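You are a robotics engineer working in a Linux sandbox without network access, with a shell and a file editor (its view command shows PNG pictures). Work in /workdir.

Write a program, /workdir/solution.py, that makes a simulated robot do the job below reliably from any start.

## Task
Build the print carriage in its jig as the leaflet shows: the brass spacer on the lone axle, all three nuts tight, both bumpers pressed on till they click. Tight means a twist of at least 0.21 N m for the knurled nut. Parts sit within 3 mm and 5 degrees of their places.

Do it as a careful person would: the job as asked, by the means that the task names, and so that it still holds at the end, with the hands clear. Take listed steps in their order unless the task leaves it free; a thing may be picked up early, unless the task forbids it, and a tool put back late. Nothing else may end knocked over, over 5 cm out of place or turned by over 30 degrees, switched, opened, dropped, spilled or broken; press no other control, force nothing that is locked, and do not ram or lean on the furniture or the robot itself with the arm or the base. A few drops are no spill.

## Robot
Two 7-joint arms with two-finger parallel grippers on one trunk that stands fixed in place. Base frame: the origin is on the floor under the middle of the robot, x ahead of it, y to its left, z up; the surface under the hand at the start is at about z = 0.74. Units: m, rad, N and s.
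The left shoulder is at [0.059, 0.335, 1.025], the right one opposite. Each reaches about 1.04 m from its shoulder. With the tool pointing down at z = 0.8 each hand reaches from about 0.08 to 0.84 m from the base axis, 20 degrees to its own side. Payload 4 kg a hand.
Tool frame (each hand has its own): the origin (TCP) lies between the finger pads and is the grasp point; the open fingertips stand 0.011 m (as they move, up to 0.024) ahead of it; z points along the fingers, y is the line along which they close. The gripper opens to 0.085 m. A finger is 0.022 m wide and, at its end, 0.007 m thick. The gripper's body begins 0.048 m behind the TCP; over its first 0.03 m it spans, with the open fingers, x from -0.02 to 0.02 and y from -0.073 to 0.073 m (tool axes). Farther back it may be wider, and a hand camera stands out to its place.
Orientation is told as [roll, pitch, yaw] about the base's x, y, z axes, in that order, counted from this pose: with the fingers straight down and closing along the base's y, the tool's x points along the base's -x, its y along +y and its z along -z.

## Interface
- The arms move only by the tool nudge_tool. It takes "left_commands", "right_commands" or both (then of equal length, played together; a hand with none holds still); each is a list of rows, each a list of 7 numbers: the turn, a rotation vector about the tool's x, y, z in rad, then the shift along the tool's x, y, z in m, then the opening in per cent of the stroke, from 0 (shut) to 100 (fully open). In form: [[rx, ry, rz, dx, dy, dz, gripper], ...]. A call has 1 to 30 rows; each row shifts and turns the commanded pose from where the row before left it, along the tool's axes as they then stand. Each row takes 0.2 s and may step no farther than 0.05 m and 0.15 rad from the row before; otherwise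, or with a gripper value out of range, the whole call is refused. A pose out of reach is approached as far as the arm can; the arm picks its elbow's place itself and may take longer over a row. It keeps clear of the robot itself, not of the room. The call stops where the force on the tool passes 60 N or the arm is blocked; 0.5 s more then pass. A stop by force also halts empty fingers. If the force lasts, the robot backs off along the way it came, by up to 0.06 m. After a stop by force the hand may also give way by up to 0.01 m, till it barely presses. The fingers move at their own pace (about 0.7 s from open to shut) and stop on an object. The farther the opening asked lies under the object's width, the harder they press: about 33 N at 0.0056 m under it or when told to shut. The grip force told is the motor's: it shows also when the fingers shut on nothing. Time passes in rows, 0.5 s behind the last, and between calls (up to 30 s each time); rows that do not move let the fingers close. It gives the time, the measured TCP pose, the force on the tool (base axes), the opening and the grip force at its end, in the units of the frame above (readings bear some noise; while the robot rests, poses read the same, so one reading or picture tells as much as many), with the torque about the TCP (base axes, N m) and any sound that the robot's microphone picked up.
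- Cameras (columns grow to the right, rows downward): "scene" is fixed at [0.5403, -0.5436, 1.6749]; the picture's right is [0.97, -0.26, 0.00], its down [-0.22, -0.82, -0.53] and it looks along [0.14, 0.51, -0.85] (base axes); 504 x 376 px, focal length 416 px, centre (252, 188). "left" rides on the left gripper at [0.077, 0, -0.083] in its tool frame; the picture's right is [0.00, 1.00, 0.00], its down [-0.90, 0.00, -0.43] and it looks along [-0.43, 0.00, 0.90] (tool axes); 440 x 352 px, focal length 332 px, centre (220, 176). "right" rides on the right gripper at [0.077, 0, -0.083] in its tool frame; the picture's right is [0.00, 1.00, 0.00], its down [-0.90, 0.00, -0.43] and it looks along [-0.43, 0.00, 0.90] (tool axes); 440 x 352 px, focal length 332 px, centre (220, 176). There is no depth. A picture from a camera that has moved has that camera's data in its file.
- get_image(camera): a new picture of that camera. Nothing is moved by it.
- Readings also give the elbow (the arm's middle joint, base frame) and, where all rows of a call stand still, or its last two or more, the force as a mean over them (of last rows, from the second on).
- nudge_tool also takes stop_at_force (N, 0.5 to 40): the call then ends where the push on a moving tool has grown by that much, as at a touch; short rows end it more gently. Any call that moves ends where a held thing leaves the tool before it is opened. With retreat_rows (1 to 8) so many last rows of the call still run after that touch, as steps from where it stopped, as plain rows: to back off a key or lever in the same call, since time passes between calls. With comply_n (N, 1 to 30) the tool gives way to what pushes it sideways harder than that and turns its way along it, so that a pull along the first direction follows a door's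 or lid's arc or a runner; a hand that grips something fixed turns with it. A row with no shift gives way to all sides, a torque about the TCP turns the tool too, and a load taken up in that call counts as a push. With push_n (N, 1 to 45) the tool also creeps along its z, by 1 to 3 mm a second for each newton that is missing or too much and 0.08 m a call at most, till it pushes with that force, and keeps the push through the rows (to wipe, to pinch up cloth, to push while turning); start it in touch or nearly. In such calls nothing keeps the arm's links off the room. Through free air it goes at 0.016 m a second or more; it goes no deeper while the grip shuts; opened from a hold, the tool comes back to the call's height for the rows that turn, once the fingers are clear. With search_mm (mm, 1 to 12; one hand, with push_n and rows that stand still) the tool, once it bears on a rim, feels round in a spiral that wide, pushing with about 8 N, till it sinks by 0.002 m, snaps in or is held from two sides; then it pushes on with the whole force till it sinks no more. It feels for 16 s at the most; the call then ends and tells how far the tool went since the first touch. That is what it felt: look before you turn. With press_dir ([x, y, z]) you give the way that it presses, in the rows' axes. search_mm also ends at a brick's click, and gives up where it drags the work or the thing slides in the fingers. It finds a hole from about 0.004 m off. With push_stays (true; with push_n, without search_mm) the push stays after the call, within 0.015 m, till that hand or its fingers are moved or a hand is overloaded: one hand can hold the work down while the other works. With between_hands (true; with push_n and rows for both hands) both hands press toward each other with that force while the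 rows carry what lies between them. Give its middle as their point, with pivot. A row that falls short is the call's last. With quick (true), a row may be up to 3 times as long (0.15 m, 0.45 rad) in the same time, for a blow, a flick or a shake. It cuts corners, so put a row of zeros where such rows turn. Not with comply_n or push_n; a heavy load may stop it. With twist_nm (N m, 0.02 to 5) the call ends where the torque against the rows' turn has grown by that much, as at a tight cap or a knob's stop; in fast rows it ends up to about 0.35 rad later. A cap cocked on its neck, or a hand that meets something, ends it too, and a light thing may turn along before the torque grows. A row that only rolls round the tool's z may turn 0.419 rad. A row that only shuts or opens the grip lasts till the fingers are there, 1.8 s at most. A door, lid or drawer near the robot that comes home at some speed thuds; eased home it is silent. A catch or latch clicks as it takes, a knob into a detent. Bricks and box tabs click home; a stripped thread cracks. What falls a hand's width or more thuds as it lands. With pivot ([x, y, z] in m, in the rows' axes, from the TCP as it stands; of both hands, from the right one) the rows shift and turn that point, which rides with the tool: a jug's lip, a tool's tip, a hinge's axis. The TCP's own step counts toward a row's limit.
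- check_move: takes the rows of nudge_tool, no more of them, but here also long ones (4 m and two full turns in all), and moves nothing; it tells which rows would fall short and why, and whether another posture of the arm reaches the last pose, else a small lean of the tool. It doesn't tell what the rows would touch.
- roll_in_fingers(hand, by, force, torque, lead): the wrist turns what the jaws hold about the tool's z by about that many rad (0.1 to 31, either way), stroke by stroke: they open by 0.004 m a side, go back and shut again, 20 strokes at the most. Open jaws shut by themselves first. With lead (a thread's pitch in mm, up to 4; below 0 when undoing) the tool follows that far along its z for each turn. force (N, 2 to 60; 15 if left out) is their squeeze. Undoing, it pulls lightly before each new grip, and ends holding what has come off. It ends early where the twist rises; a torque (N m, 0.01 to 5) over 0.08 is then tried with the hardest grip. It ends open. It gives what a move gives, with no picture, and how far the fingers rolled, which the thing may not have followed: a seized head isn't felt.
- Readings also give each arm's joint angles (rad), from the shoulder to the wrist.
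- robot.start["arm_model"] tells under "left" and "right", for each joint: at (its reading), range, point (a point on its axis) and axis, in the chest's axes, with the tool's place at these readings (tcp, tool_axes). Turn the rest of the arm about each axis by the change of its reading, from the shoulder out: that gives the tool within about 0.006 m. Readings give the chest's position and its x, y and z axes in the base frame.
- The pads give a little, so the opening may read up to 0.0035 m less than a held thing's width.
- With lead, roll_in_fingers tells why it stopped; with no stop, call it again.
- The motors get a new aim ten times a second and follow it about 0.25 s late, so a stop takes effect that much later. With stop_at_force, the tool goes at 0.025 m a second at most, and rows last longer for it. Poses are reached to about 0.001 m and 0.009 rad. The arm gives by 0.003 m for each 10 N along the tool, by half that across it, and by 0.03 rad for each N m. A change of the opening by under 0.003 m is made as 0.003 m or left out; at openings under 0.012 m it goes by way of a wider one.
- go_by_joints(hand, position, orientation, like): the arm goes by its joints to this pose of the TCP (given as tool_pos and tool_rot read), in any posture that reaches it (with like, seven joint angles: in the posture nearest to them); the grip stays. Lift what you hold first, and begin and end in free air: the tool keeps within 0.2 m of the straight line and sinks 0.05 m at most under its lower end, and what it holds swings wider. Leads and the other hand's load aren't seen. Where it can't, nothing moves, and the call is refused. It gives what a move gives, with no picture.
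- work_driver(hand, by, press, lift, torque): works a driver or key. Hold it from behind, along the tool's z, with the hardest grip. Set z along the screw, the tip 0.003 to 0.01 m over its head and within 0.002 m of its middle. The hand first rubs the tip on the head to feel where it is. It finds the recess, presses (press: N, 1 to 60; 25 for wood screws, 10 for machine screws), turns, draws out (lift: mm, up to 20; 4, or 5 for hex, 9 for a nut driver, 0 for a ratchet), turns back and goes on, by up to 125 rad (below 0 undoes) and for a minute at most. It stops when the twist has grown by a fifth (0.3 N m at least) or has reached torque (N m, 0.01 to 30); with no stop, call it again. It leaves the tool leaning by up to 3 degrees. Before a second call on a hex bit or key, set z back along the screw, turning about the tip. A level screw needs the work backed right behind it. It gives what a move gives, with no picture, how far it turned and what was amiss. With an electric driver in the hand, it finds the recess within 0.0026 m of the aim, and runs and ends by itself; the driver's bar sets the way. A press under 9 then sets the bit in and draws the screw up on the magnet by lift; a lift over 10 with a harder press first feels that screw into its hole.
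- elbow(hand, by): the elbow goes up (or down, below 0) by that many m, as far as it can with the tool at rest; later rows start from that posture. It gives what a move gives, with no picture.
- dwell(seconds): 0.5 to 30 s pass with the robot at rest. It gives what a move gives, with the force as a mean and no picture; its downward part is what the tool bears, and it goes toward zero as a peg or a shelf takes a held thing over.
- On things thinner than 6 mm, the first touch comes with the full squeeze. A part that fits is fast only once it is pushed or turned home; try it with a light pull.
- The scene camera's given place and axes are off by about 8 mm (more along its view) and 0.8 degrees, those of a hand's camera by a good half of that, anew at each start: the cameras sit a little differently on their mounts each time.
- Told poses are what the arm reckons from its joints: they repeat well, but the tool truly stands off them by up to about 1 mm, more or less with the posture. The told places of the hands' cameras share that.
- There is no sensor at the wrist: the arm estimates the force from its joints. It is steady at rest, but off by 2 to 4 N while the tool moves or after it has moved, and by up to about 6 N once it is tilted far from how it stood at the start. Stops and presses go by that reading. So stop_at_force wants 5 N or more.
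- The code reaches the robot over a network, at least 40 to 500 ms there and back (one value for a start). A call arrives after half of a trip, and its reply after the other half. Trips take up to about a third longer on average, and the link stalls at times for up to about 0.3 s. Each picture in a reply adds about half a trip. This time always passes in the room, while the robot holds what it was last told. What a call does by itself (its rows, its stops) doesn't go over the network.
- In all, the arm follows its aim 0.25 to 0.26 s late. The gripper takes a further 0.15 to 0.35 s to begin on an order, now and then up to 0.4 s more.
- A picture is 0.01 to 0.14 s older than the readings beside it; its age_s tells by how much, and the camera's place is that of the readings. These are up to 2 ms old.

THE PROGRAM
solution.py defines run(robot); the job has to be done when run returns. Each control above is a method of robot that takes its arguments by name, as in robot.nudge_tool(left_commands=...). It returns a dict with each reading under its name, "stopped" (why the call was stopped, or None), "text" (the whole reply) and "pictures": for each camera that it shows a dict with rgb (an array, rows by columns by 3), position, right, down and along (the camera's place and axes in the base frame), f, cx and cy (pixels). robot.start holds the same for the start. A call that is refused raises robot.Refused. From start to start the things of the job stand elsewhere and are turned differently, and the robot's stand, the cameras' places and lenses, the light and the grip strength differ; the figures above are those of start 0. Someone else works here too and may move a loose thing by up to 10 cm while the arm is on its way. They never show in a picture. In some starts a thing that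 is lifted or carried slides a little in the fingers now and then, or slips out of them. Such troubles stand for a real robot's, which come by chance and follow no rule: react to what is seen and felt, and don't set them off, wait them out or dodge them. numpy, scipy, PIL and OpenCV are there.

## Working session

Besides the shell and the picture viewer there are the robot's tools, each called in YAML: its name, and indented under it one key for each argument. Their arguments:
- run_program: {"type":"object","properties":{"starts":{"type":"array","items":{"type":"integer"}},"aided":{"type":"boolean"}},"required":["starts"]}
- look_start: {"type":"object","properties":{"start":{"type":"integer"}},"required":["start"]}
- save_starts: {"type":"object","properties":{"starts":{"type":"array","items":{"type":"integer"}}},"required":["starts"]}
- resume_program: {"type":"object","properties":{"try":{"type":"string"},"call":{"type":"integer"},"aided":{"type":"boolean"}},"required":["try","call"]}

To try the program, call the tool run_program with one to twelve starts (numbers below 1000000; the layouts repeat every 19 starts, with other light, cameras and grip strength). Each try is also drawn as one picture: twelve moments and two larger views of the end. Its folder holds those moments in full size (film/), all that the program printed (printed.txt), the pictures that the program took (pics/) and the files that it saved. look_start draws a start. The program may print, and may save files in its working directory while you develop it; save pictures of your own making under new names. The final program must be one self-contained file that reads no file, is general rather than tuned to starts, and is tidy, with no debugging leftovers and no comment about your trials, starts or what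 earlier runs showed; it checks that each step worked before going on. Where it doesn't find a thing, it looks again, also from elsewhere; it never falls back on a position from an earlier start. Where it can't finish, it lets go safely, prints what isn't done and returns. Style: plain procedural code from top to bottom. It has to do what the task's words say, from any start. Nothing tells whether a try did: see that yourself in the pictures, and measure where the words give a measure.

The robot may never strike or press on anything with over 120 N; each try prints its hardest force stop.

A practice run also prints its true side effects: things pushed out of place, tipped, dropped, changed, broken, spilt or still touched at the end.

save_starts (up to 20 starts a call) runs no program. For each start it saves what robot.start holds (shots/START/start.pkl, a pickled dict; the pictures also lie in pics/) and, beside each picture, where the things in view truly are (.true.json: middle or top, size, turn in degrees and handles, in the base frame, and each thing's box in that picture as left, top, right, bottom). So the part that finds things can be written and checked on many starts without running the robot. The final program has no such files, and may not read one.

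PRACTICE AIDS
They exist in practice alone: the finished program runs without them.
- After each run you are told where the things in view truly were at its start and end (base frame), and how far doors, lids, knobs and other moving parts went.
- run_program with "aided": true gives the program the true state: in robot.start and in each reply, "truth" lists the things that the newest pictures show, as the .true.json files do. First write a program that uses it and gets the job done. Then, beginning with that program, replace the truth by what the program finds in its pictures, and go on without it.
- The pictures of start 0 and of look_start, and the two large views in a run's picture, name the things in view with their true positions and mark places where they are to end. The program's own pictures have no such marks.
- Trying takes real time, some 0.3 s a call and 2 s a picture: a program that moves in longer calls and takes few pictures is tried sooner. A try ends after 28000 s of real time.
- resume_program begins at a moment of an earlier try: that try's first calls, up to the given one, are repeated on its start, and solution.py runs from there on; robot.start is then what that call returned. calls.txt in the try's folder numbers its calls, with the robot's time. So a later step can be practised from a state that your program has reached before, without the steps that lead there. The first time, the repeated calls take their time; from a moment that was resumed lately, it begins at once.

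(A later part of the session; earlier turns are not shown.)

```bash
cd /workdir; cat src/d_looking.py src/e_plan.py
```

```text
# ---------------------------------------------------------------- looking round

def take_picture(state, camera):
    return state.robot.get_image(camera=camera)["pictures"][camera]


def look(state, hand):
    return make_view(take_picture(state, hand), state.colour[hand], state.mount[hand], width(state, hand))


def pictures_from(state, hand, poses):
    pictures = []
    for pose in poses:
        travel(state, hand, within_reach(hand, pose))
        pictures.append(take_picture(state, hand))
    return pictures


def find_plate(state):
    """The plate's rough pose, from the scene camera or else from a hand held high."""
    plate = spot_plate(make_view(take_picture(state, "scene"), TABLE_COLOUR, np.zeros(6), np.inf))
    for hand, side in SIDE.items():
        for x, y in ((0.42, 0.05), (0.54, 0.05), (0.54, 0.25), (0.42, 0.25)):
            if plate is None:
                move(state, hand, hand_at(hand, np.array([x, side * y, 1.08]), 0.3))
                plate = spot_plate(make_view(take_picture(state, hand), TABLE_COLOUR, np.zeros(6)))
        move(state, hand, park_pose(hand))
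    if plate is None:
        raise RuntimeError("the carriage plate is nowhere to be seen")
    return plate


def survey_poses(state, hand, scatter=0.0):
    """Poses from which a hand sees its side of the table; with scatter, other ones each time."""
    poses = []
    for x, y, lean in ((-0.17, 0.38, 0.0), (0.06, 0.40, 0.15), (0.06, 0.22, 0.15), (0.06, 0.04, 0.15),
                       (-0.17, 0.04, 0.0), (-0.17, 0.21, 0.0)):
        back, aside, turn, tip = scatter * state.dice.uniform([0, -0.08, 0, -0.1], [0.06, 0.08, 0.6, 0.3])
        point = np.array([state.jig[0] + x - back, state.jig[1] / 2 + SIDE[hand] * (y + aside), TABLE + 0.24])
        poses.append(hand_at(hand, point, 0.25 + turn, lean + tip))
    return poses


def calibration_poses(state, hand):
    """Poses that show the plate from both its ends, from two heights and with the hand turned."""
    return [hand_at(hand, placed([x, SIDE[hand] * y, z], state.jig), turn)
            for x, y, z, turn in ((-0.02, 0.05, 0.16, 0.3), (-0.02, -0.04, 0.11, 0.3), (0, 0, 0.125, 1.8), (0, 0, 0.125, 3.2))]


def part_distance(part, points):
    """How far points lie outside a part, seen from above."""
    points = relative(points, part.pose)
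    if part.kind == "yoke":
        return yoke_distance(points)
    return np.linalg.norm(points[..., :2], axis=-1) - WIDTH[part.kind] / 2


def take_note(state, view, *expected):
    """Bring the list of loose parts and the map of the open table up to date. Returns the parts seen."""
    bare = ndimage.binary_opening(colours(view, state.ground)["table"], iterations=2)
    state.open_table |= bare
    state.parts = [part for part in state.parts if bare[part_distance(part, state.ground) <= 0].mean() < 0.7]
    seen = spot_parts(view, expected)
    for new in seen:
        alike = [old for old in state.parts
                 if old.kind == new.kind == "yoke" or np.linalg.norm((old.pose - new.pose)[:2]) < 0.018]
        if new.trust > 0.6 or all(new.trust > old.trust for old in alike):
            state.parts = [old for old in state.parts if not any(old is other for other in alike)] + [new]
        if new.trust > 0.6 or new.kind != "yoke":
            state.open_table |= part_distance(new, state.ground) < 0.012
    return seen


def get_bearings(state, hand):
    """Calibrate a hand's camera on the plate, and note what lies on its side of the table."""
    pictures = pictures_from(state, hand, survey_poses(state, hand))
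    state.colour[hand] = table_colour(pictures, TABLE_COLOUR)
    plate = state.jig
    for _ in range(3):
        close_ups = pictures_from(state, hand, calibration_poses(state, hand))
        views = [make_view(picture, state.colour[hand], np.zeros(6)) for picture in close_ups]
        plate = next((pose for pose in map(spot_plate, views) if pose is not None), plate)
        state.mount[hand], state.plate[hand], share = calibrate(views, plate)
        if share > 0.7:
            break
    else:
        raise RuntimeError(f"the {hand} camera does not make out the plate")
    state.jig = state.plate[hand]
    for picture in pictures + close_ups:
        take_note(state, make_view(picture, state.colour[hand], state.mount[hand]))
    state.open_table |= box_distance(relative(state.ground, state.jig), *JIG_HALF) < 0.012
    park(state, hand)


def parts_of(state, kind):
    return [part for part in state.parts if part.kind == kind]


def over_table(state, point):
    """Whether a point lies over the open table or the jig, or in a small gap of their map."""
    known = ndimage.binary_closing(state.open_table, iterations=10)
    return known[np.linalg.norm((state.ground - point)[..., :2], axis=-1) < 0.009].all()


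def strays(state, view, kind):
    """The places on the open table or the jig where a fallen part of this kind may lie, the likeliest first."""
    places = []
    for patch in spot_patches(blanked(view, kind, state.jig, state.parts + state.fitted), kind):
        on_plate = at_height(view.eye, patch, PLATE_TOP + 0.015)
        places.append(on_plate if box_distance(relative(on_plate, state.jig), *PLATE_HALF) < 0.005 else patch)
    origin = view.tcp if state.missed is None else state.missed
    return sorted((place for place in places if over_table(state, place)), key=lambda place: np.linalg.norm(place - origin))


# ---------------------------------------------------------------- planning

def make_grip(kind, lean, span, gap, symmetry, x=0.0, y=0.0, turn=0.0, cost=0.0):
    """A hold at (x, y) of a part's own frame, with the fingertips a gap over its underside.

    Its offset is that of the TCP from the part, in the hand's level axes."""
    lead = tip_lead(span)
    height = gap + 0.011 * abs(np.sin(lean)) + lead * np.cos(lean)
    offset = turned([x, y, 0.0], -turn) + [(0.015 - lead) * np.sin(lean), 0, height]
    return SimpleNamespace(kind=kind, lean=lean, span=span, symmetry=symmetry, turn=turn, offset=offset, cost=cost)


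def fitting_grips(kind, lean, gap=None):
    """The holds in which a part can be fitted: the yoke by its stem, the brass spacer by its flats."""
    hold = (kind, lean, WIDTH[kind], gap or TIP_GAP[kind])
    if kind == "yoke":
        return [make_grip(*hold, 1, x=0.004, turn=turn) for turn in (0, np.pi)]
    return [make_grip(*hold, 6 if kind == "brass spacer" else 24, turn=np.pi / 6)]


def fetching_grips(part, lean):
    """The holds in which a part can be taken up. One on its side is best held across its axis."""
    kind = part.kind
    if part.tilt is None:
        by_bar = [make_grip(kind, lean, WIDTH[kind], TIP_GAP[kind], 1, 0.034, y, turn)
                  for y in (0.03, -0.03) for turn in (np.pi / 2, -np.pi / 2) if kind == "yoke"]
        return fitting_grips(kind, lean) + by_bar
    if round(part.tilt) == 1:
        return [make_grip(kind, lean, WIDTH[kind], 0.002, 2, x=WAIST[kind] - HEIGHT[kind] / 2),
                make_grip(kind, lean, HEIGHT[kind], 0.002, 2, turn=np.pi / 2, cost=1.5)]
    return fitting_grips(kind, lean, 0.002)


def holding_pose(grip, pose):
    """The pose of the hand that holds a part at this pose."""
    yaw = pose[3] + grip.turn
    return np.r_[pose[:3] + turned(grip.offset, yaw), 0.0, -grip.lean, yaw]


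def held_pose(grip, pose):
    """The pose of the part that a hand at this pose holds."""
    return np.r_[pose[:3] - turned(grip.offset, pose[5]), pose[5] - grip.turn]


def obstacles(state, target=None):
    """Points on top of all that stands on the table. What is not known is taken to rise steeply."""
    depth = MAP_CELL * ndimage.distance_transform_edt(~state.open_table)
    shell = (depth > MAP_CELL) & (depth < 0.12)
    unknown = state.ground[shell] + np.outer(2.5 * depth[shell], [0, 0, 1])
    level = grid(0.0, 0.14, 0.005).reshape(-1, 3)
    base = level[box_distance(level, *JIG_HALF) == 0]
    base[:, 2] = np.where(box_distance(base, *PLATE_HALF) < 0.006, 0.0, JIG_BASE)
    posts = [*[post(axle, 0.006, top) for axle in AXLES for top in (0.03, AXLE_TOP)],
             *[post(peg, 0.005, PEG_TOP) for peg in PEGS]]
    parts = [placed(outline(part.kind)[:, :3], part.pose) for part in state.parts + state.fitted if part is not target]
    return np.vstack([unknown, placed(np.vstack([base, *posts]), state.jig), *parts])


def crowding(pose, span, points):
    """A cost for what comes near the fingers, opened round a span, their links, the camera or the wrist."""
    near = np.linalg.norm(points[:, :2] - pose[:2], axis=1) < 0.2 + 0.25 * abs(pose[4])
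    points = (points[near] - pose[:3]) @ hand_axes(pose)
    points[:, 1] = abs(points[:, 1])
    inner = span / 2 + 0.008
    boxes = [((-0.011, inner, -0.02), (0.011, inner + 0.01, tip_lead(span))), ((-0.02, 0, -0.09), (0.02, 0.073, -0.02)),
             ((0.02, 0, -0.115), (0.1, 0.025, -0.07)), ((-0.055, 0, -0.25 - 0.15 * abs(pose[4])), (0.085, 0.05, -0.09))]
    gaps = np.array([np.linalg.norm(points - np.clip(points, low, high), axis=1).min(initial=1) for low, high in boxes])
    return np.sum(2 * np.maximum(1 - gaps / 0.02, 0) ** 2 + 10 * (gaps < 0.001))


def best_pose(hand, grip, pose, lift, points=None):
    """The cost and pose of the best way to hold a part at this pose and lift it so far; infinite if there is none."""
    options = [(np.inf, None)]
    for turn in np.arange(grip.symmetry) * 2 * np.pi / grip.symmetry:
        option = holding_pose(grip, pose + [0, 0, 0, turn])
        if reaches(hand, raised(option, lift)):
            cost = 0.15 * abs(twist(hand, option) - 0.4) + 2 * max(-SIDE[hand] * heading(hand, option) - 0.5, 0)
            options.append((grip.cost + cost + (0 if points is None else crowding(option, grip.span, points)), option))
    return min(options, key=lambda option: option[0])


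def seat_pose(state, hand, seat):
    return np.r_[placed(seat, state.plate[hand]), state.plate[hand][3]]


def seat_depth(kind, seat):
    """How far a part goes down over its peg or axle."""
    return (PEG_TOP if kind == "bumper" else AXLE_TOP) - seat[2]


def ways_to_fit(state, kind, seat):
    """The ways to reach a seat: cost, hand, grip and the part's pose there. A nut is best turned upright."""
    for hand in SIDE:
        for lean in (0.0, 0.02, 0.04, 0.06, 0.08, 0.1):
            for grip in fitting_grips(kind, lean):
                cost, pose = best_pose(hand, grip, seat_pose(state, hand, seat), seat_depth(kind, seat) + 0.004)
                if cost < np.inf:
                    yield cost + lean * (200 if kind == "nut" else 20), hand, grip, held_pose(grip, pose)


def way_to_fetch(part, points):
    """The best hand and grip for taking a part up, with its cost."""
    best = (np.inf, None, None)
    for tip in np.arange(0, 0.62, 0.04):
        for hand in SIDE:
            for grip in [grip for lean in {tip, -tip} for grip in fetching_grips(part, lean)]:
                if 4 * tip < best[0]:
                    cost, _ = best_pose(hand, grip, part.pose, 0.03, points)
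                    best = min(best, (cost + 4 * tip, hand, grip), key=lambda way: way[0])
    return best


def plan_move(state, kind, seats):
    """The next move: a part goes to a seat, or first to a place where the hand that will fit it can take it."""
    parts, ways = parts_of(state, kind), [list(ways_to_fit(state, kind, seat)) for seat in seats]
    plans = []
    for part in parts:
        points = obstacles(state, part)
        fetch_cost, fetcher, fetch_grip = way_to_fetch(part, points)
        plans.append([])
        for seat, fits in zip(seats, ways):
            fit_cost, fitter, *_ = min(fits, key=lambda way: way[0], default=(np.inf, None))
            plan = SimpleNamespace(cost=fetch_cost + fit_cost + 3, part=part, hand=fetcher, grip=fetch_grip,
                                   seat=None, fitter=fitter)
            for cost, hand, grip, goal in fits:
                if cost < plan.cost:
                    cost += best_pose(hand, grip, part.pose, 0.03, points)[0]
                if cost < plan.cost:
                    plan = SimpleNamespace(cost=cost, part=part, hand=hand, grip=grip, seat=seat, goal=goal)
            plans[-1].append(plan)
    pairs = zip(*linear_sum_assignment([[min(plan.cost, 1000) for plan in row] for row in plans]))
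    plan = min((plans[row][column] for row, column in pairs), key=lambda plan: plan.cost)
    if plan.cost == np.inf:
        state.parts = [part for part in state.parts if part.kind != kind]
        raise RuntimeError(f"no {kind} can be brought to its seat from where it was seen")
    return plan


def free_spots(state, hand, points, room):
    """Places for the TCP over the table with so much room round them, the nearest first."""
    spots = grid([state.jig[0] - 0.04, 0, TABLE + state.held.offset[2]], 0.5, 0.01).reshape(-1, 3)
    spots = spots[abs(spots[:, 0] - state.jig[0] + 0.04) < 0.15]
    spots = spots[cKDTree(points[:, :2]).query(spots[:, :2])[0] > room]
    return spots[np.argsort(np.linalg.norm(spots - state.aim[hand][:3], axis=1))]


def resting_pose(state, hand, fitter):
    """The hand's pose for setting its part down on the nearest free spot that the fitter reaches with ease."""
    grip, points = state.held, obstacles(state)
    tree, edge = cKDTree(points[:, :2]), outline(grip.kind)[:, :3]
    for room in (0.035, 0.022, 0.01):
        for spot in free_spots(state, hand, points, room + 0.01):
            pose = hand_at(hand, spot, np.clip(twist(hand, state.aim[hand]), 0.25, 5.1), grip.lean)
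            if (0.32 < np.linalg.norm((spot - SHOULDER[fitter])[:2]) < 0.67
                    and SIDE[fitter] * heading(fitter, spot) > -0.85 and reaches(hand, raised(pose, 0.04))
                    and tree.query(placed(edge, held_pose(grip, pose))[:, :2])[0].min() > room
                    and crowding(pose, grip.span, points) < 1):
                return pose
    raise RuntimeError(f"there is no room to set the {grip.kind} down")


def tipping_pose(state, hand):
    """The hand's pose for setting its part down where the hand has room to lean far to both sides."""
    points = obstacles(state)
    for room, limit in ((0.06, 1), (0.04, 3)):
        for spot in free_spots(state, hand, points, room)[::3]:
            for turn in (1.6, 2.0, 1.2):
                poses = [hand_at(hand, spot, turn, lean) for lean in (0.0, *TIPPING)]
                if (SIDE[hand] * spot[1] > 0.1 and all(reaches(hand, raised(pose, 0.05)) for pose in poses)
                        and all(crowding(pose, state.held.span, points) < limit for pose in poses)):
                    return poses[0]
    raise RuntimeError(f"there is no room to turn the {state.held.kind} over")


def quarter_turn(kind, upright, leans, heights):
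    """The hand's poses before and after a quarter turn of a part, about where it would stand upright.

    The part's waist lies at these heights then, and as deep in the fingers as the table allows."""
    sin, cos = np.sin(leans), np.cos(leans)
    x, z = np.linalg.solve(np.c_[sin, cos], 0.011 * abs(sin) + tip_lead(WIDTH[kind]) * cos - heights + [0.0015, 0])
    waists = [np.r_[upright[:2], TABLE + height, 0, -lean, upright[5]] for lean, height in zip(leans, heights)]
    return [waist - np.r_[hand_axes(waist) @ [x, 0, z], 0, 0, 0] for waist in waists]
```

```bash
cd /workdir; cat src/f_job.py
```

```text
# ---------------------------------------------------------------- taking up and setting down

def give_up_on(state, part, reason):
    """Strike off a part that is not as it was seen, so that it is looked for anew."""
    state.parts = [other for other in state.parts if other is not part]
    state.missed = part.pose[:3]
    raise RuntimeError(f"the {part.kind} {reason}")


def confirm(state, hand, part, pose):
    """Look at a part from behind its holding pose. Returns it as seen now, if it is still there."""
    travel(state, hand, within_reach(hand, pose - np.r_[0.08 * hand_axes(pose)[:, 2], 0, 0, 0]))
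    state.parts = [other for other in state.parts if other is not part]
    for seen in take_note(state, look(state, hand), part):
        if seen.kind == part.kind and np.linalg.norm((seen.pose - part.pose)[:2]) < 0.02:
            return seen
    give_up_on(state, part, "is no longer where it was seen")


def grasp(state, hand, part, grip, pose):
    """Lower the open fingers round a part, and shut them on it."""
    if lower(state, hand, pose[2], 0.004) and measured(state, hand)[2] > pose[2] + (0.003 if part.tilt is None else 0.007):
        give_up_on(state, part, "is not clear for the fingers")
    set_opening(state, hand, 0.0)
    if not -0.004 < width(state, hand) - grip.span < (0.0015 if part.tilt is None else 0.007):
        give_up_on(state, part, "is not squarely in the fingers")
    offset = turned(measured(state, hand)[:3] - part.pose[:3], -pose[5])
    state.held = SimpleNamespace(**{**vars(grip), "offset": np.array([offset[0], grip.offset[1], offset[2]])})
    state.parts = [other for other in state.parts if other is not part]


def pick_up(state, hand, part, grip):
    kind = part.kind
    set_opening(state, hand, STROKE)
    part = confirm(state, hand, part, best_pose(hand, grip, part.pose, 0.03, obstacles(state, part))[1])
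    _, pose = best_pose(hand, grip, part.pose, 0.03, obstacles(state, part))
    if pose is None:
        raise RuntimeError(f"the {kind} has to be taken another way")
    hover = raised(pose, 0.027 - TIP_GAP[kind])
    state.opening[hand] = grip.span + (0.02 if kind == "brass spacer" else 0.016)
    if abs(wrapped(hover[5] - state.aim[hand][5])) < 0.6:
        move(state, hand, hover, step=0.02)
    else:
        travel(state, hand, hover)
    seen, trust = locate(look(state, hand), kind, part.pose, 0.005)
    if trust < 0.5 or np.linalg.norm((seen - part.pose)[:2]) > 0.004:
        give_up_on(state, part, "is not between the fingers")
    move(state, hand, hover + np.r_[(seen - part.pose)[:2], 0, 0, 0, 0])
    part.pose = seen
    grasp(state, hand, part, grip, pose)


def ease_fingers(state, hand, by):
    """Open the fingers a little. If their part is gone already, note where it was missed."""
    if state.held and not still_held(state, hand):
        state.missed = state.aim[hand][:3]
    state.held = None
    set_opening(state, hand, max(width(state, hand) + by, state.opening[hand]))


def let_go(state, hand):
    ease_fingers(state, hand, 0.012)
    rise(state, hand)


def put_on_table(state, hand, pose):
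    """Carry the held part until it stands on the table with the hand at this pose."""
    travel(state, hand, raised(pose, 0.015))
    lower(state, hand, pose[2] - 0.006)
    state.parts.append(standing_part(state.held.kind, held_pose(state.held, pose), 0.5))


def set_down(state, hand, fitter):
    put_on_table(state, hand, resting_pose(state, hand, fitter))
    let_go(state, hand)


def stand_back(state, *hands):
    """Set down what is held, and park the arms."""
    for hand in hands:
        if not np.array_equal(state.aim[hand], park_pose(hand)):
            if still_held(state, hand):
                rise(state, hand)
                set_down(state, hand, hand)
            else:
                let_go(state, hand)
            park(state, hand)


# ---------------------------------------------------------------- getting a lost part back

def search_poses(state):
    """Hands and poses to look from: where a part was missed, round the jig, and then ever new places."""
    hands = sorted(SIDE, key=lambda hand: 0 if state.missed is None else np.linalg.norm(state.missed - SHOULDER[hand]))
    if state.missed is not None:
        close, high = [hand_at(hands[0], np.r_[state.missed[:2], TABLE + z], 0.3, 0.1) for z in (0.15, 0.25)]
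        yield hands[0], close
        yield hands[0], drawn_back(state, hands[0], high)
    for hand in hands * 3:
        for pose in calibration_poses(state, hand)[::3] + survey_poses(state, hand, 1.0):
            yield hand, pose


def examine(state, hand, kind, guess):
    """The fallen part near a guess, as three views from round it show it; None if they show none.

    Its tilt is told in quarter turns. The yaw of a part on its side is the way that its top points."""
    points, corners = obstacles(state), np.vstack(solid(kind))
    poses = [within_reach(hand, hand_at(hand, raised(guess, 0.075 + np.ptp(corners) / 2), turn))
             for turn in (0.3, 1.9, 3.5, 1.1, 5.0, 2.7)]
    poses = sorted(poses, key=lambda pose: round(crowding(pose, WIDTH[kind], points)))[:3]
    views = [blanked(make_view(picture, state.colour[hand], state.mount[hand]), kind, state.jig, state.parts + state.fitted)
             for picture in pictures_from(state, hand, sorted(poses, key=lambda pose: twist(hand, pose)))]
    middle, axes, trust = fit_fallen(views, kind, guess)
    tilt = np.arccos(axes[2, 2]) / (np.pi / 2)
    x, y, _ = axes[:, 2 if round(tilt) == 1 else 0]
    drop = HEIGHT[kind] / 2 if kind == "yoke" else -min(corners @ axes[2])
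    pose = np.r_[middle[:2], max(middle[2] - drop, TABLE), np.arctan2(y, x)]
    by_jig = box_distance(relative(middle, state.jig), *JIG_HALF) < np.ptp(corners) / 2
    if trust > 0.3 and over_table(state, middle) and pose[2] < (PLATE_TOP + 0.06 if by_jig else TABLE + 0.008):
        return SimpleNamespace(kind=kind, pose=pose, trust=trust, tilt=tilt)
    return None


def turn_upright(state, hand, quarters, leans):
    """Set the held part down, and stand it up by quarter turns, each in a new hold of the leaning hand."""
    grip, upright = state.held, tipping_pose(state, hand)
    heights = np.array([HEIGHT[grip.kind] - WAIST[grip.kind], WIDTH[grip.kind] / 2, WAIST[grip.kind]])
    put_on_table(state, hand, upright)
    for quarter in range(2 - quarters, 2):
        before, after = quarter_turn(grip.kind, upright, leans, heights[quarter:quarter + 2])
        ease_fingers(state, hand, 0.006)
        move(state, hand, raised(state.aim[hand], 0.008), raised(before, 0.008), step=0.005)
        lower(state, hand, before[2])
        set_opening(state, hand, 0.0)
        state.held = grip
        move(state, hand, raised(before, 0.025), raised(after, 0.025), raised(after, 0.008), step=0.01)
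        lower(state, hand, after[2] - 0.004)
    ease_fingers(state, hand, 0.008)
    move(state, hand, raised(state.aim[hand], 0.05), raised(upright, 0.07), step=0.015)


def rescue(state, part):
    """Take up a fallen part, and put it on the open table: upright, where the hold allows."""
    state.open_table |= part_distance(part, state.ground) < 0.012
    points = obstacles(state)
    cost, hand, grip = way_to_fetch(part, points)
    if hand is None:
        raise RuntimeError(f"the fallen {part.kind} is out of reach")
    stand_back(state, *[other for other in SIDE if other != hand])
    _, pose = best_pose(hand, grip, part.pose, 0.03, points)
    state.opening[hand] = grip.span + 0.016
    travel(state, hand, raised(pose, 0.03))
    grasp(state, hand, part, grip, pose)
    rise(state, hand)
    state.examined = []
    quarters = round(part.tilt) % (3 if part.kind in ("bumper", "nut") else 2)
    if quarters and abs(part.tilt - quarters) < 0.3 and abs(grip.lean) < 0.1 and grip.span == WIDTH[part.kind]:
        top_ahead = quarters == 1 and np.cos(part.pose[3] - pose[5]) > 0
        turn_upright(state, hand, quarters, TIPPING[::-1] if top_ahead else TIPPING)
    else:
        set_down(state, hand, hand)


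def search(state, kind, count):
    """Look from place after place until so many parts of this kind stand ready, or a fallen one is put right."""
    for hand, pose in search_poses(state):
        if len(parts_of(state, kind)) >= count:
            break
        stand_back(state, *[other for other in SIDE if other != hand])
        state.opening[hand] = STROKE
        travel(state, hand, within_reach(hand, pose))
        view = look(state, hand)
        take_note(state, view)
        state.parts = [part for part in state.parts if part.kind != kind or part.trust >= 0.5]
        for guess in strays(state, view, kind):
            tries = sum(np.linalg.norm((guess - old)[:2]) < 0.015 for old in state.examined)
            if len(parts_of(state, kind)) < count and tries < 2:
                state.examined.append(guess)
                part = examine(state, hand, kind, guess)
                if part:
                    state.missed = part.pose[:3]
                    rescue(state, part)
                    break
    state.missed = None
    stand_back(state, *SIDE)


# ---------------------------------------------------------------- fitting

def press(state, hand, push, rows, **options):
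    """Press straight down with a force."""
    down = -hand_axes(state.aim[hand])[2]
    nudge(state, hand, [STILL] * rows, push_n=push, press_dir=down.tolist(), **options)


def bring_over(state, hand, pose, depth):
    """Carry the held part to just over its peg or axle, and take up the arm's slack."""
    travel(state, hand, within_reach(hand, raised(pose, depth + 0.012)))
    near = raised(pose, depth + 0.004)
    move(state, hand, near, step=0.003)
    state.aim[hand][[0, 1, 5]] = measured(state, hand)[[0, 1, 5]]
    move(state, hand, near)


def slide_on(state, hand, height, slack):
    """Lower the held part until it rests with the hand near this height. Where it is caught, feel for the hole."""
    for _ in range(6):
        before = measured(state, hand)[2]
        lower(state, hand, height - 0.006)
        if not still_held(state, hand):
            break
        if measured(state, hand)[2] < height + slack:
            return
        if measured(state, hand)[2] > before - 0.002:
            press(state, hand, 12, 2, search_mm=4)
    raise RuntimeError(f"the {state.held.kind} does not go down onto its seat")


def press_home(state, hand, pose):
    """Press a bumper down its peg until it clicks: first in the fingers, then with the shut fingertips."""
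    for push in (25, 42):
        if not state.clicked:
            press(state, hand, push, 8)
    for push in (30, 45):
        if not state.clicked:
            let_go(state, hand)
            set_opening(state, hand, 0.0)
            move(state, hand, raised(pose, 0.025), step=0.01)
            lower(state, hand, pose[2] + 0.012)
            press(state, hand, push, 12)
    if not state.clicked:
        raise RuntimeError("the bumper does not click")


def screw_down(state, hand):
    """Turn a nut down its thread until it is tight."""
    rolled = 0.0
    for _ in range(6):
        state.reply = state.robot.roll_in_fingers(hand=hand, by=31, lead=1.25, torque=0.38)
        rolled += state.reply["fingers rolled"]
        if state.reply["stopped"]:
            break
    state.aim[hand], state.opening[hand], state.held = measured(state, hand), width(state, hand), None
    if rolled < 20 or not state.reply["stopped"]:
        raise RuntimeError("the nut does not run down its thread")


def seen_seated(state, hand, kind, seat):
    """Whether a picture shows a part of this kind on the seat."""
    pose = seat_pose(state, hand, seat)
    colour, inner, outer = COLOUR_RING[kind]
    state.opening[hand] = STROKE
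    for turn in (0.4, 1.2):
        travel(state, hand, within_reach(hand, hand_at(hand, raised(pose[:3], 0.08), turn)))
        view = look(state, hand)
        seen, trust = locate(view, kind, pose, 0.004)
        share = colour_share(view, pose, HEIGHT[kind], (inner + outer) / 2000, colour)
        if (share > 0.4 and trust > 0.3 or trust > 0.7) and np.linalg.norm((seen - pose)[:2]) < 0.003:
            return True
    return False


def fit(state, hand, seat, goal):
    """Fit the held part. A loose-fitting one that slips out over its axle may still come to sit right."""
    kind, pose = state.held.kind, holding_pose(state.held, goal)
    try:
        bring_over(state, hand, pose, seat_depth(kind, seat))
        state.clicked = False
        slide_on(state, hand, pose[2], {"bumper": 0.008, "nut": 0.02}.get(kind, 0.01))
    except RuntimeError:
        if still_held(state, hand) or kind in ("bumper", "nut") or np.linalg.norm((state.aim[hand] - pose)[:2]) > 0.02:
            raise
    state.missed = goal[:3]
    if kind == "bumper":
        press_home(state, hand, pose)
    if kind == "nut":
        screw_down(state, hand)
    let_go(state, hand)
    if not seen_seated(state, hand, kind, seat):
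        raise RuntimeError(f"the {kind} is not seen on its seat")
    state.missed = None
    state.fitted.append(standing_part(kind, goal, 1.0))


# ---------------------------------------------------------------- the job

def do_step(state, kind, seats):
    """Fit a part of this kind to each of the seats. Returns the seats that stay empty."""
    seats = list(seats)
    for _ in range(8 * len(seats) + 6):
        try:
            stand_back(state, *SIDE)
            if seats and (state.missed is not None or not parts_of(state, kind)):
                search(state, kind, len(seats))
            if not seats or not parts_of(state, kind):
                break
            plan = plan_move(state, kind, seats)
            pick_up(state, plan.hand, plan.part, plan.grip)
            if plan.seat is None:
                set_down(state, plan.hand, plan.fitter)
            else:
                fit(state, plan.hand, plan.seat, plan.goal)
                seats.remove(plan.seat)
            park(state, plan.hand)
        except (RuntimeError, state.robot.Refused) as trouble:
            print(f"Trying again: {trouble}.")
    return seats


def run(robot):
    state = SimpleNamespace(robot=robot, reply=robot.start, aim={}, opening=dict.fromkeys(SIDE, STROKE), held=None,
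                            clicked=False, colour={}, mount={}, plate={}, parts=[], fitted=[], missed=None, examined=[],
                            dice=np.random.default_rng(0))
    steps = list(STEPS)
    try:
        for hand in SIDE:
            settle(state, hand)
        state.jig = find_plate(state)
        state.ground = grid([*state.jig[:2], TABLE], 0.7, MAP_CELL)
        state.open_table = np.zeros(state.ground.shape[:2], bool)
        for hand in SIDE:
            get_bearings(state, hand)
        while steps and not do_step(state, *steps[0]):
            steps.pop(0)
        stand_back(state, *SIDE)
        travel(state, "right", within_reach("right", hand_at("right", raised(state.jig[:3], 0.17) - [0.06, 0.04, 0], 0.3)))
    except (RuntimeError, robot.Refused) as trouble:
        print(f"Giving up: {trouble}.")
    if steps:
        print("Not done:", ", ".join(kind + "s" * (len(seats) > 1) for kind, seats in steps))
    else:
        print("The carriage is built.")
```

```bash
cd /workdir; cat dev/build.sh; cat dev/hook.py; cat dev/x_noscrew.py; cat dev/x_drop.py; cat dev/ed.py; cat dev/pics.py; cat dev/t_fall.py
```

```text
#!/bin/bash
# build.sh            -> clean solution.py ; build.sh dbg ["extra python"] -> with hook
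cd /workdir; cat src/*.py > solution.py; cp solution.py dev/sol.py
if [ "$1" = dbg ]; then cat dev/hook.py >> solution.py; echo "$2" >> solution.py; fi
python3 -m py_compile solution.py && wc -l solution.py


# ================================================================ development hook
import builtins as _b, time as _t, pickle as _p, traceback as _tb
_LOG = open("log.txt", "w"); _S = {}
np.set_printoptions(suppress=True, linewidth=200, legacy="1.25")
def _log(*a):
    _b.print(f"{_S.get('clock', 0):6.1f} #{_S.get('n', 0):<3d}", *a, file=_LOG); _LOG.flush()
def print(*a):
    _log("PRINT", *a); _S["p"] = _S.get("p", 0) + 1
    if _S["p"] < 16 or not str(a[0]).startswith("Trying"): _b.print(f"{_S.get('clock', 0):.0f}", *[str(x).replace("Trying again: ", "")[:110] for x in a])
class _Robot:
    def __init__(self, robot): self._r = robot; self.start = robot.start; self.Refused = robot.Refused
    def __getattr__(self, name):
        def call(**k):
            try: r = getattr(self._r, name)(**k)
            except self.Refused as e:
                _log("REFUSED", name, e); raise
            _S["n"] = _S.get("n", 0) + 1
            if name == "get_image":
                _S["truth"] = r.get("truth"); _S["pic"] = r["pictures"][k["camera"]]; return r
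            _S["clock"] = r.get("clock", 0)
            h = k.get("hand") or ("left" if "left_commands" in k else "right")
            opts = {a: b for a, b in k.items() if a in ("stop_at_force", "push_n", "by", "torque")}
            extra = [l for l in r["text"].splitlines() if any(w in l for w in ("heard", "stopped", "went", "rolled", "strokes"))]
            _log("  .", name[:5], h[0], len(k.get(h + "_commands", [])), opts or "", r[h + "_tool_pos"], r[h + "_tool_rot"], "F", r[h + "_wrist_force"], "w", r[h + "_width"], *[l[:150] for l in extra])
            return r
        return call
def _short(x):
    if isinstance(x, np.ndarray): return str(np.round(x, 4).tolist()) if x.size < 8 else "arr"
    if isinstance(x, SimpleNamespace): return "" if hasattr(x, "robot") or hasattr(x, "rgb") else "{" + " ".join(f"{k}={_short(v)}" for k, v in vars(x).items()) + "}"
    if isinstance(x, (list, tuple)): return "(" + ",".join(map(_short, x[:14])) + ")"
    return f"{x:.4g}" if isinstance(x, float) else str(x)
def _wrap(name, args=True):
    f = globals()[name]
    def g(*a, **k):
        t = _t.process_time(); r = f(*a, **k)
        if _tb.extract_stack(limit=2)[0].name in ("spot_parts", "plan_move"): return r
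        _log(name.upper(), *([_short(x) for x in a] if args else []), "->", _short(r), f"[{_t.process_time() - t:.1f}s]"); return r
    globals()[name] = g
for _n in ("find_plate", "plan_move", "seen_seated", "resting_pose", "tipping_pose", "bring_over", "search", "strays", "examine", "rescue", "way_to_fetch", "fit_fallen", "colour_share"): _wrap(_n)
for _n in ("calibrate", "confirm"): _wrap(_n, False)
_locate = locate
def locate(view, kind, guess, within, *a):
    pose, trust = _locate(view, kind, guess, within, *a)
    if _tb.extract_stack(limit=2)[0].name not in ("spot_parts", "calibrate", "<listcomp>", "spot_plate"):
        _log("locate", kind, "d(mm)", np.round((pose - guess) * 1000, 1).tolist(), f"{trust:.2f}")
    return pose, trust
_fit_fallen = fit_fallen
def fit_fallen(views, kind, guess):
    r = _fit_fallen(views, kind, guess); _S["f"] = _S.get("f", 0) + 1
    _p.dump(dict(rgb=[v.rgb.astype(np.float16) for v in views], views=[{k: x for k, x in vars(v).items() if k not in ("rgb", "layers")} for v in views], kind=kind, guess=guess, fit=r, truth=_S["truth"], n=_S["n"]), open(f"fallen_{_S['f']}.pkl", "wb"))
    for t in _S["truth"] or []:
        if np.linalg.norm((np.array(t["centre"]) - r[0])[:2]) < 0.03: _log("  truth", t["name"], t["centre"], t["yaw"], t["tilt"])
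    return r
_do_step = do_step
def do_step(state, kind, seats):
    _log("STEP", kind, [(p.kind[:3], *np.round(p.pose[:2], 3).tolist()) for p in state.parts])
    _p.dump({k: v for k, v in vars(state).items() if k not in ("robot", "ground", "reply")}, open(f"state_{kind.replace(' ', '_')}.pkl", "wb"))
    if kind == _STOP: return seats
    return _do_step(state, kind, seats)
_run = run
def run(robot):
    try: _run(_Robot(robot))
    except Exception:
        _log(_tb.format_exc()); raise
_STOP = None
def screw_down(state, hand):
    state.reply = state.robot.roll_in_fingers(hand=hand, by=2, lead=1.25, torque=0.38)
    state.aim[hand], state.opening[hand], state.held = measured(state, hand), width(state, hand), None
_seen_seated = seen_seated
def seen_seated(state, hand, kind, seat):
    return _seen_seated(state, hand, kind, (*seat[:2], seat[2] + 0.007) if kind == "nut" else seat)
_grasp = grasp
def grasp(state, hand, part, grip, pose):
    _grasp(state, hand, part, grip, pose); _S["grasp"] = (_S["clock"], state.aim[hand].copy(), part.kind)
_ease = ease_fingers
def ease_fingers(state, hand, by):
    if state.held and not still_held(state, hand):
        t, p, kind = _S["grasp"]; now = measured(state, hand); dt = _S["clock"] - t
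        state.opening[hand] = STROKE; _ease(state, hand, by); take_picture(state, hand)
        near = [(np.round(1000 * (np.array(t["centre"]) - [*now[:2], TABLE])).astype(int).tolist(), t["tilt"]) for t in _S["truth"] or [] if kind.split()[-1] in t["name"] and (t["tilt"] > 3 or np.linalg.norm(np.array(t["centre"][:2]) - now[:2]) < 0.08)]
        print(f"LOST {kind} dt {dt:.1f} d {np.linalg.norm((now - p)[:2]):.3f} rel {np.round(1000 * relative(now[:3], state.jig)).astype(int).tolist()} {near}")
    else: _ease(state, hand, by)
# injected drops: the first carry of each listed kind ends with the fingers opening on the way
import zlib as _z
_DROPS = ["brass spacer", "round spacer", "wheel", "bumper", "bumper", "yoke", "nut", "nut"]
_SHARE = (0.2, 1.0); _NO_SCREW = True
_bring_over = bring_over
def bring_over(state, hand, pose, depth):
    kind = state.held.kind
    if kind in _DROPS:
        _DROPS.remove(kind)
        rng = np.random.default_rng(_z.crc32(state.jig.tobytes()) + len(_DROPS))
        share = rng.uniform(*_SHARE)
        goal = within_reach(hand, raised(pose, depth + 0.012))
        now = state.aim[hand]
        mid = hand_at(hand, now[:3] + share * (goal - now)[:3], twist(hand, now), -now[4] + (rng.uniform(-0.5, 0.35) if kind != "yoke" else 0.0))
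        mid = at_safe_height(state, hand, np.r_[mid[:2], now[2], mid[3:]])
        travel(state, hand, mid)
        state.opening[hand] = STROKE; nudge(state, hand, [STILL] * 3)
        move_to = raised(state.aim[hand], 0.02); follow(state, hand, [move_to]); set_opening(state, hand, 0.0)
        take_picture(state, hand)
        near = [(t["name"][:9], t["centre"], t["tilt"]) for t in _S["truth"] or [] if kind.split()[-1] in t["name"] and (t["tilt"] > 3 or np.linalg.norm(np.array(t["centre"][:2]) - mid[:2]) < 0.04)]
        raise RuntimeError(f"DROP {kind} at {np.round(1000 * relative(mid[:3], state.jig)).astype(int).tolist()} {near}")
    return _bring_over(state, hand, pose, depth)
_screw_down = screw_down
def screw_down(state, hand):
    if not _NO_SCREW: return _screw_down(state, hand)
    state.reply = state.robot.roll_in_fingers(hand=hand, by=4, lead=1.25, torque=0.38)
    state.aim[hand], state.opening[hand], state.held = measured(state, hand), width(state, hand), None
_seen_seated = seen_seated
def seen_seated(state, hand, kind, seat):
    return _seen_seated(state, hand, kind, (*seat[:2], seat[2] + 0.006) if kind == "nut" and _NO_SCREW else seat)
def sub(p, old, new):
    s=open(p).read(); assert s.count(old)==1,(p,old,s.count(old)); open(p,'w').write(s.replace(old,new))
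A,V,F,M,L,P,J=['src/'+n+'.py' for n in ('a_head','b_vision','bb_fallen','c_motion','d_looking','e_plan','f_job')]; H='dev/hook.py'
# pics.py out scale cols run:first-last ...  (call numbers as in log.txt)
import sys,glob,subprocess
fs=[]
for a in sys.argv[4:]:
    run,r=a.split(':'); lo,hi=map(int,r.split('-'))
    P=sorted([f for f in glob.glob(f'runs/{run}/pics/*.png') if not f.split('/')[-1].startswith('000')],key=lambda f:int(f.split('/')[-1].split('_')[0]))
    C=[int(l.split()[0]) for l in open(f'runs/{run}/calls.txt') if l.split()[-1]=='get_image']
    fs+=[p for p,c in zip(P,C) if lo<=c<=hi]
subprocess.run(['python3','dev/mont.py',*sys.argv[1:4],*fs])
import sys,pickle,time; sys.path.insert(0,'dev')
from sol import *
import sol
np.set_printoptions(suppress=True,precision=2)
ims=[]
NAME={'nut':'knurled nut','bumper':'end bumper','round spacer':'round wheel spacer','brass spacer':'hex wheel spacer','wheel':'guide wheel','yoke':'wheel yoke'}
for f in sys.argv[1:]:
    D=pickle.load(open(f,'rb'))
    for k in range(0,len(D),4):
        ds=D[k:k+4]; d=ds[0]; kind=d['tag'].rstrip('0123456789')
        vs=[make_view(d['pic'],d['colour'],d['mount']) for d in ds]
        t=min([t for t in ds[-1]['truth'] if t['name']==NAME[kind]],key=lambda t:np.linalg.norm(np.array(t['centre'][:2])-d['spot'][:2])); c=np.array(t['centre'])
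        cands=spot_patches(vs[3],kind)
        g=min(cands,key=lambda p:np.linalg.norm((p-c)[:2])) if len(cands) else c
        t0=time.time(); m,ax,tr=fit_fallen(vs[:3],kind,g)
        norm=[[f"{p.kind[:3]}{p.trust:.2f}" for p in spot_parts(v,[]) if np.linalg.norm((p.pose[:3]-c)[:2])<.02] for v in vs]
        print(f"{d['tag']:14s} n{len(cands)} g{1000*(g-c)[:2].round(3)} err{1000*(m-c).round(4)} tilt {np.degrees(np.arccos(ax[2,2])):.0f}/{t['tilt']} dir {np.degrees(np.arctan2(ax[1,2],ax[0,2])):.0f}/{t['yaw']} trust {tr:.2f} {time.time()-t0:.1f}s",[n[0] if n else '-' for n in norm])
        for v,dd in list(zip(vs,ds))[:3]:
            p=project(v,c); r=v.focus*(0.1 if kind=='yoke' else 0.035)/np.linalg.norm(c-v.eye)
            M=np.array([[r/80,0,p[0]-r],[0,r/80,p[1]-r]])
            im=cv2.warpAffine(dd['pic']['rgb'][...,::-1].copy(),M,(160,160),flags=cv2.WARP_INVERSE_MAP|cv2.INTER_CUBIC)
            for pc in solid(kind):
                q=(project(v,pc@ax.T+m)-p+r)*80/r
                cv2.polylines(im,[cv2.convexHull(np.int32(q*16))],True,(0,255,0),1,cv2.LINE_AA,4)
            ims.append(im)
while len(ims)%9: ims.append(ims[0]*0)
cv2.imwrite('/tmp/m.png',np.vstack([np.hstack(ims[k:k+9]) for k in range(0,len(ims),9)]))
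```

```bash
cd /workdir; for s in 42 46 47; do echo == $s; ls runs/017_start$s | head -30; head -c 1500 runs/017_start$s/printed.txt; done
```

```text
== 42
calls.txt
fallen_1.pkl
fallen_10.pkl
fallen_11.pkl
fallen_12.pkl
fallen_13.pkl
fallen_14.pkl
fallen_15.pkl
fallen_16.pkl
fallen_17.pkl
fallen_18.pkl
fallen_19.pkl
fallen_2.pkl
fallen_20.pkl
fallen_21.pkl
fallen_22.pkl
fallen_23.pkl
fallen_24.pkl
fallen_25.pkl
fallen_26.pkl
fallen_3.pkl
fallen_4.pkl
fallen_5.pkl
fallen_6.pkl
fallen_7.pkl
fallen_8.pkl
fallen_9.pkl
film
film.png
log.txt
128 the left hand was stopped on its way: stopped in row 3 (left hand): the held thing left the tool; the commande
130 LOST round spacer dt 1.1 d 0.000 rel [107, 201, 41] [([1, 1, 6], 0)]
412 the right hand was stopped on its way: stopped in row 3 (right hand): the held thing left the tool; the comman
414 LOST yoke dt 1.1 d 0.001 rel [91, -269, 41] [([7, -7, 5], 0)]
590 the left hand was stopped on its way: stopped in row 3 (left hand): the held thing left the tool; the commande
592 LOST nut dt 1.4 d 0.002 rel [31, 178, 41] [([9, 41, 9], 180)]
639 the nut is no longer where it was seen.
687 the nut is no longer where it was seen.
735 the nut is no longer where it was seen.
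782 the nut is no longer where it was seen.
830 the nut is no longer where it was seen.
879 the nut is no longer where it was seen.
927 the nut is no longer where it was seen.
975 the nut is no longer where it was seen.
1023 the nut is no longer where it was seen.
1056 LOST nut dt 2.7 d 0.002 rel [40, 220, 41] [([5, -7, 9], 180)]
1524 LOST nut dt 2.3 d 0.001 rel [40, 209, 41] [([2, 0, 9], 180)]
1822 Not done: nuts
== 46
calls.txt
fallen_1.pkl
fallen_10.pkl
fallen_11.pkl
fallen_12.pkl
fallen_13.pkl
fallen_14.pkl
fallen_15.pkl
fallen_16.pkl
fallen_17.pkl
fallen_18.pkl
fallen_19.pkl
fallen_2.pkl
fallen_20.pkl
fallen_21.pkl
fallen_22.pkl
fallen_23.pkl
fallen_24.pkl
fallen_25.pkl
fallen_26.pkl
fallen_27.pkl
fallen_28.pkl
fallen_29.pkl
fallen_3.pkl
fallen_30.pkl
fallen_4.pkl
fallen_5.pkl
fallen_6.pkl
fallen_7.pkl
fallen_8.pkl
106 the left hand was stopped on its way: stopped in row 7 (left hand): the held thing left the tool; the commande
108 LOST brass spacer dt 3.5 d 0.161 rel [-74, 131, 94] [([-11, 33, 6], 0)]
333 the left hand was stopped on its way: stopped in row 4 (left hand): the held thing left the tool; the commande
335 LOST wheel dt 1.4 d 0.000 rel [-151, -66, 41] [([3, -2, 7], 0)]
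367 the left hand was stopped on its way: stopped in row 5 (left hand): the held thing left the tool; the commande
369 LOST wheel dt 3.3 d 0.091 rel [-73, -16, 101] [([-45, -57, 7], 180), ([37, 17, 43], 0), ([37, 17, 30], 0)]
497 the left hand was stopped on its way: stopped in row 4 (left hand): the held thing left the tool; the commande
499 LOST bumper dt 4.9 d 0.065 rel [-37, 79, 61] [([-22, 9, 36], 90)]
557 the bumper is no longer where it was seen.
764 the right hand was stopped on its way: stopped in row 19 (right hand): the held thing left the tool; the comma
765 LOST nut dt 5.7 d 0.238 rel [-78, -70, 102] [([-30, -78, 9], 180)]
828 the nut is no longer where it was seen.
883 the nut is no longer where it was seen.
939 the nut is no longer where it was seen.
996 the nut is no longer where it was seen.
1927 LOST nut dt 2.6 d 0.000 rel [-121, -157, 41] [([1, 0, 9], 180)]
2330 Not done: nuts
== 47
calls.txt
fallen_1.pkl
fallen_10.pkl
fallen_11.pkl
fallen_12.pkl
fallen_13.pkl
fallen_14.pkl
fallen_15.pkl
fallen_16.pkl
fallen_17.pkl
fallen_18.pkl
fallen_19.pkl
fallen_2.pkl
fallen_20.pkl
fallen_21.pkl
fallen_22.pkl
fallen_23.pkl
fallen_24.pkl
fallen_25.pkl
fallen_26.pkl
fallen_27.pkl
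fallen_3.pkl
fallen_4.pkl
fallen_5.pkl
fallen_6.pkl
fallen_7.pkl
fallen_8.pkl
fallen_9.pkl
film
film.png
256 the left hand was stopped on its way: stopped in row 10 (left hand): the held thing left the tool; the command
258 LOST wheel dt 4.2 d 0.234 rel [15, 93, 105] [([21, -34, 30], 0), ([-18, 35, 13], 0)]
819 the wheel is not between the fingers.
959 the wheel is not between the fingers.
1335 Not done: wheels, bumpers, yoke, nuts
```

```bash
cd /workdir; grep -v "  \. " runs/017_start42/log.txt | awk '$1>585 && $1<700' | cut -c1-260; echo; grep -v "  \. " runs/017_start46/log.txt | awk '$1>760 && $1<890' | cut -c1-260
```

```text
 590.1 #363 PRINT Trying again: the left hand was stopped on its way: stopped in row 3 (left hand): the held thing left the tool; the commanded pose is now the measured one.
 591.8 #365 PRINT LOST nut dt 1.4 d 0.002 rel [31, 178, 41] [([9, 41, 9], 180)]
 599.3 #370 STRAYS   nut -> ([0.6287, 0.1976, 0.752]) [0.1s]
 607.8 #376 FIT_FALLEN (,,) nut [0.6287, 0.1976, 0.752] -> ([0.6272, 0.1972, 0.7462],arr,0.5176) [0.6s]
 607.8 #376   truth knurled nut [0.63, 0.199, 0.749] -170.0 180
 607.8 #376 EXAMINE  left nut [0.6287, 0.1976, 0.752] -> {kind=nut pose=[0.6272, 0.1972, 0.74, 0.27] trust=0.5176 tilt=0.2563} [0.8s]
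 607.8 #376 WAY_TO_FETCH {kind=nut pose=[0.6272, 0.1972, 0.74, 0.27] trust=0.5176 tilt=0.2563} arr -> (0.01499,left,{kind=nut lean=0 span=0.028 symmetry=24 turn=0.5236 offset=[0.0, 0.0, 0.0257] cost=0}) [0.0s]
 620.9 #381 RESTING_POSE  left left -> [0.6295, 0.2, 0.7651, 0.0, -0.0, 0.2745] [0.0s]
 628.7 #386 RESCUE  {kind=nut pose=[0.6272, 0.1972, 0.74, 0.27] trust=0.5176 tilt=0.2563} -> None [0.1s]
 634.7 #390 SEARCH  nut 1 -> None [1.4s]
 634.7 #390 PLAN_MOVE  nut ((0.034,0.058,0.041)) -> {cost=0.02642 part={kind=nut pose=[0.6296, 0.2, 0.74, -0.2491] trust=0.5 tilt=None} hand=left grip={kind=nut lean=0 span=0.028 symmetry=24 turn=0.5236 offset=[0.0, 0.0, 0.0287] cost=0} seat=(0.034,0.058,0.041
 638.9 #393 PRINT Trying again: the nut is no longer where it was seen.
 647.5 #399 STRAYS   nut -> ([0.6319, 0.2006, 0.752]) [0.1s]
 656.0 #405 FIT_FALLEN (,,) nut [0.6319, 0.2006, 0.752] -> ([0.631, 0.198, 0.7461],arr,0.5061) [0.6s]
 656.0 #405 EXAMINE  left nut [0.6319, 0.2006, 0.752] -> {kind=nut pose=[0.631, 0.198, 0.74, -1.1826] trust=0.5061 tilt=0.2744} [0.7s]
 656.0 #405 WAY_TO_FETCH {kind=nut pose=[0.631, 0.198, 0.74, -1.1826] trust=0.5061 tilt=0.2744} arr -> (0.006962,left,{kind=nut lean=0 span=0.028 symmetry=24 turn=0.5236 offset=[0.0, 0.0, 0.0257] cost=0}) [0.0s]
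 668.7 #410 RESTING_POSE  left left -> [0.6295, 0.2, 0.7653, 0.0, -0.0, 0.1317] [0.0s]
 676.8 #415 RESCUE  {kind=nut pose=[0.631, 0.198, 0.74, -1.1826] trust=0.5061 tilt=0.2744} -> None [0.1s]
 682.7 #419 SEARCH  nut 1 -> None [1.3s]
 682.7 #419 PLAN_MOVE  nut ((0.034,0.058,0.041)) -> {cost=0.01817 part={kind=nut pose=[0.6294, 0.2, 0.74, -0.3919] trust=0.5 tilt=None} hand=left grip={kind=nut lean=0 span=0.028 symmetry=24 turn=0.5236 offset=[0.0, 0.0, 0.0287] cost=0} seat=(0.034,0.058,0.041
 686.8 #422 PRINT Trying again: the nut is no longer where it was seen.
 695.3 #428 STRAYS   nut -> ([0.631, 0.2004, 0.752]) [0.1s]

 763.5 #425 PRINT Trying again: the right hand was stopped on its way: stopped in row 19 (right hand): the held thing left the tool; the commanded pose is now the measured one.
 765.4 #427 PRINT LOST nut dt 5.7 d 0.238 rel [-78, -70, 102] [([-30, -78, 9], 180)]
 775.9 #432 STRAYS   nut -> ([0.4814, -0.0191, 0.752],[0.6133, 0.1064, 0.779],[0.7504, 0.0649, 0.752]) [0.1s]
 786.0 #438 FIT_FALLEN (,,) nut [0.4814, -0.0191, 0.752] -> ([0.4795, -0.0201, 0.7453],arr,0.5841) [0.6s]
 786.0 #438   truth knurled nut [0.482, -0.02, 0.749] 144.0 180
 786.0 #438 EXAMINE  left nut [0.4814, -0.0191, 0.752] -> {kind=nut pose=[0.4795, -0.0201, 0.74, -0.0573] trust=0.5841 tilt=0.2631} [0.8s]
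 786.0 #438 WAY_TO_FETCH {kind=nut pose=[0.4795, -0.0201, 0.74, -0.0573] trust=0.5841 tilt=0.2631} arr -> (0.2772,right,{kind=nut lean=0 span=0.028 symmetry=24 turn=0.5236 offset=[0.0, 0.0, 0.0257] cost=0}) [0.2s]
 807.6 #447 RESTING_POSE  right right -> [0.4705, -0.03, 0.7661, 0.0, -0.0, 0.1988] [0.0s]
 816.4 #452 RESCUE  {kind=nut pose=[0.4795, -0.0201, 0.74, -0.0573] trust=0.5841 tilt=0.2631} -> None [0.3s]
 823.1 #456 SEARCH  nut 2 -> None [1.6s]
 823.1 #456 PLAN_MOVE  nut ((-0.036,0,0.041),(0.034,0.058,0.041)) -> {cost=0.4579 part={kind=nut pose=[0.4707, -0.03, 0.74, -0.3248] trust=0.5 tilt=None} hand=left grip={kind=nut lean=0 span=0.028 symmetry=24 turn=0.5236 offset=[0.0, 0.0, 0.0287] cost=0} seat=
 828.0 #459 PRINT Trying again: the nut is no longer where it was seen.
 838.6 #465 STRAYS   nut -> ([0.4718, -0.031, 0.752]) [0.1s]
 848.5 #471 FIT_FALLEN (,,) nut [0.4718, -0.031, 0.752] -> ([0.4708, -0.0286, 0.7454],arr,0.5879) [0.5s]
 848.5 #471   truth knurled nut [0.473, -0.029, 0.749] 146.0 180
 848.5 #471 EXAMINE  right nut [0.4718, -0.031, 0.752] -> {kind=nut pose=[0.4708, -0.0286, 0.74, -0.2236] trust=0.5879 tilt=0.2602} [0.7s]
 848.5 #471 WAY_TO_FETCH {kind=nut pose=[0.4708, -0.0286, 0.74, -0.2236] trust=0.5879 tilt=0.2602} arr -> (0.276,right,{kind=nut lean=0 span=0.028 symmetry=24 turn=0.5236 offset=[0.0, 0.0, 0.0257] cost=0}) [0.1s]
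 862.8 #476 RESTING_POSE  right right -> [0.4705, -0.03, 0.7652, 0.0, -0.0, 0.2966] [0.0s]
 871.5 #481 RESCUE  {kind=nut pose=[0.4708, -0.0286, 0.74, -0.2236] trust=0.5879 tilt=0.2602} -> None [0.2s]
 878.2 #485 SEARCH  nut 2 -> None [1.4s]
 878.2 #485 PLAN_MOVE  nut ((-0.036,0,0.041),(0.034,0.058,0.041)) -> {cost=0.4694 part={kind=nut pose=[0.4708, -0.0299, 0.74, -0.227] trust=0.5 tilt=None} hand=left grip={kind=nut lean=0 span=0.028 symmetry=24 turn=0.5236 offset=[0.0, 0.0, 0.0287] cost=0} seat
 883.0 #488 PRINT Trying again: the nut is no longer where it was seen.
```

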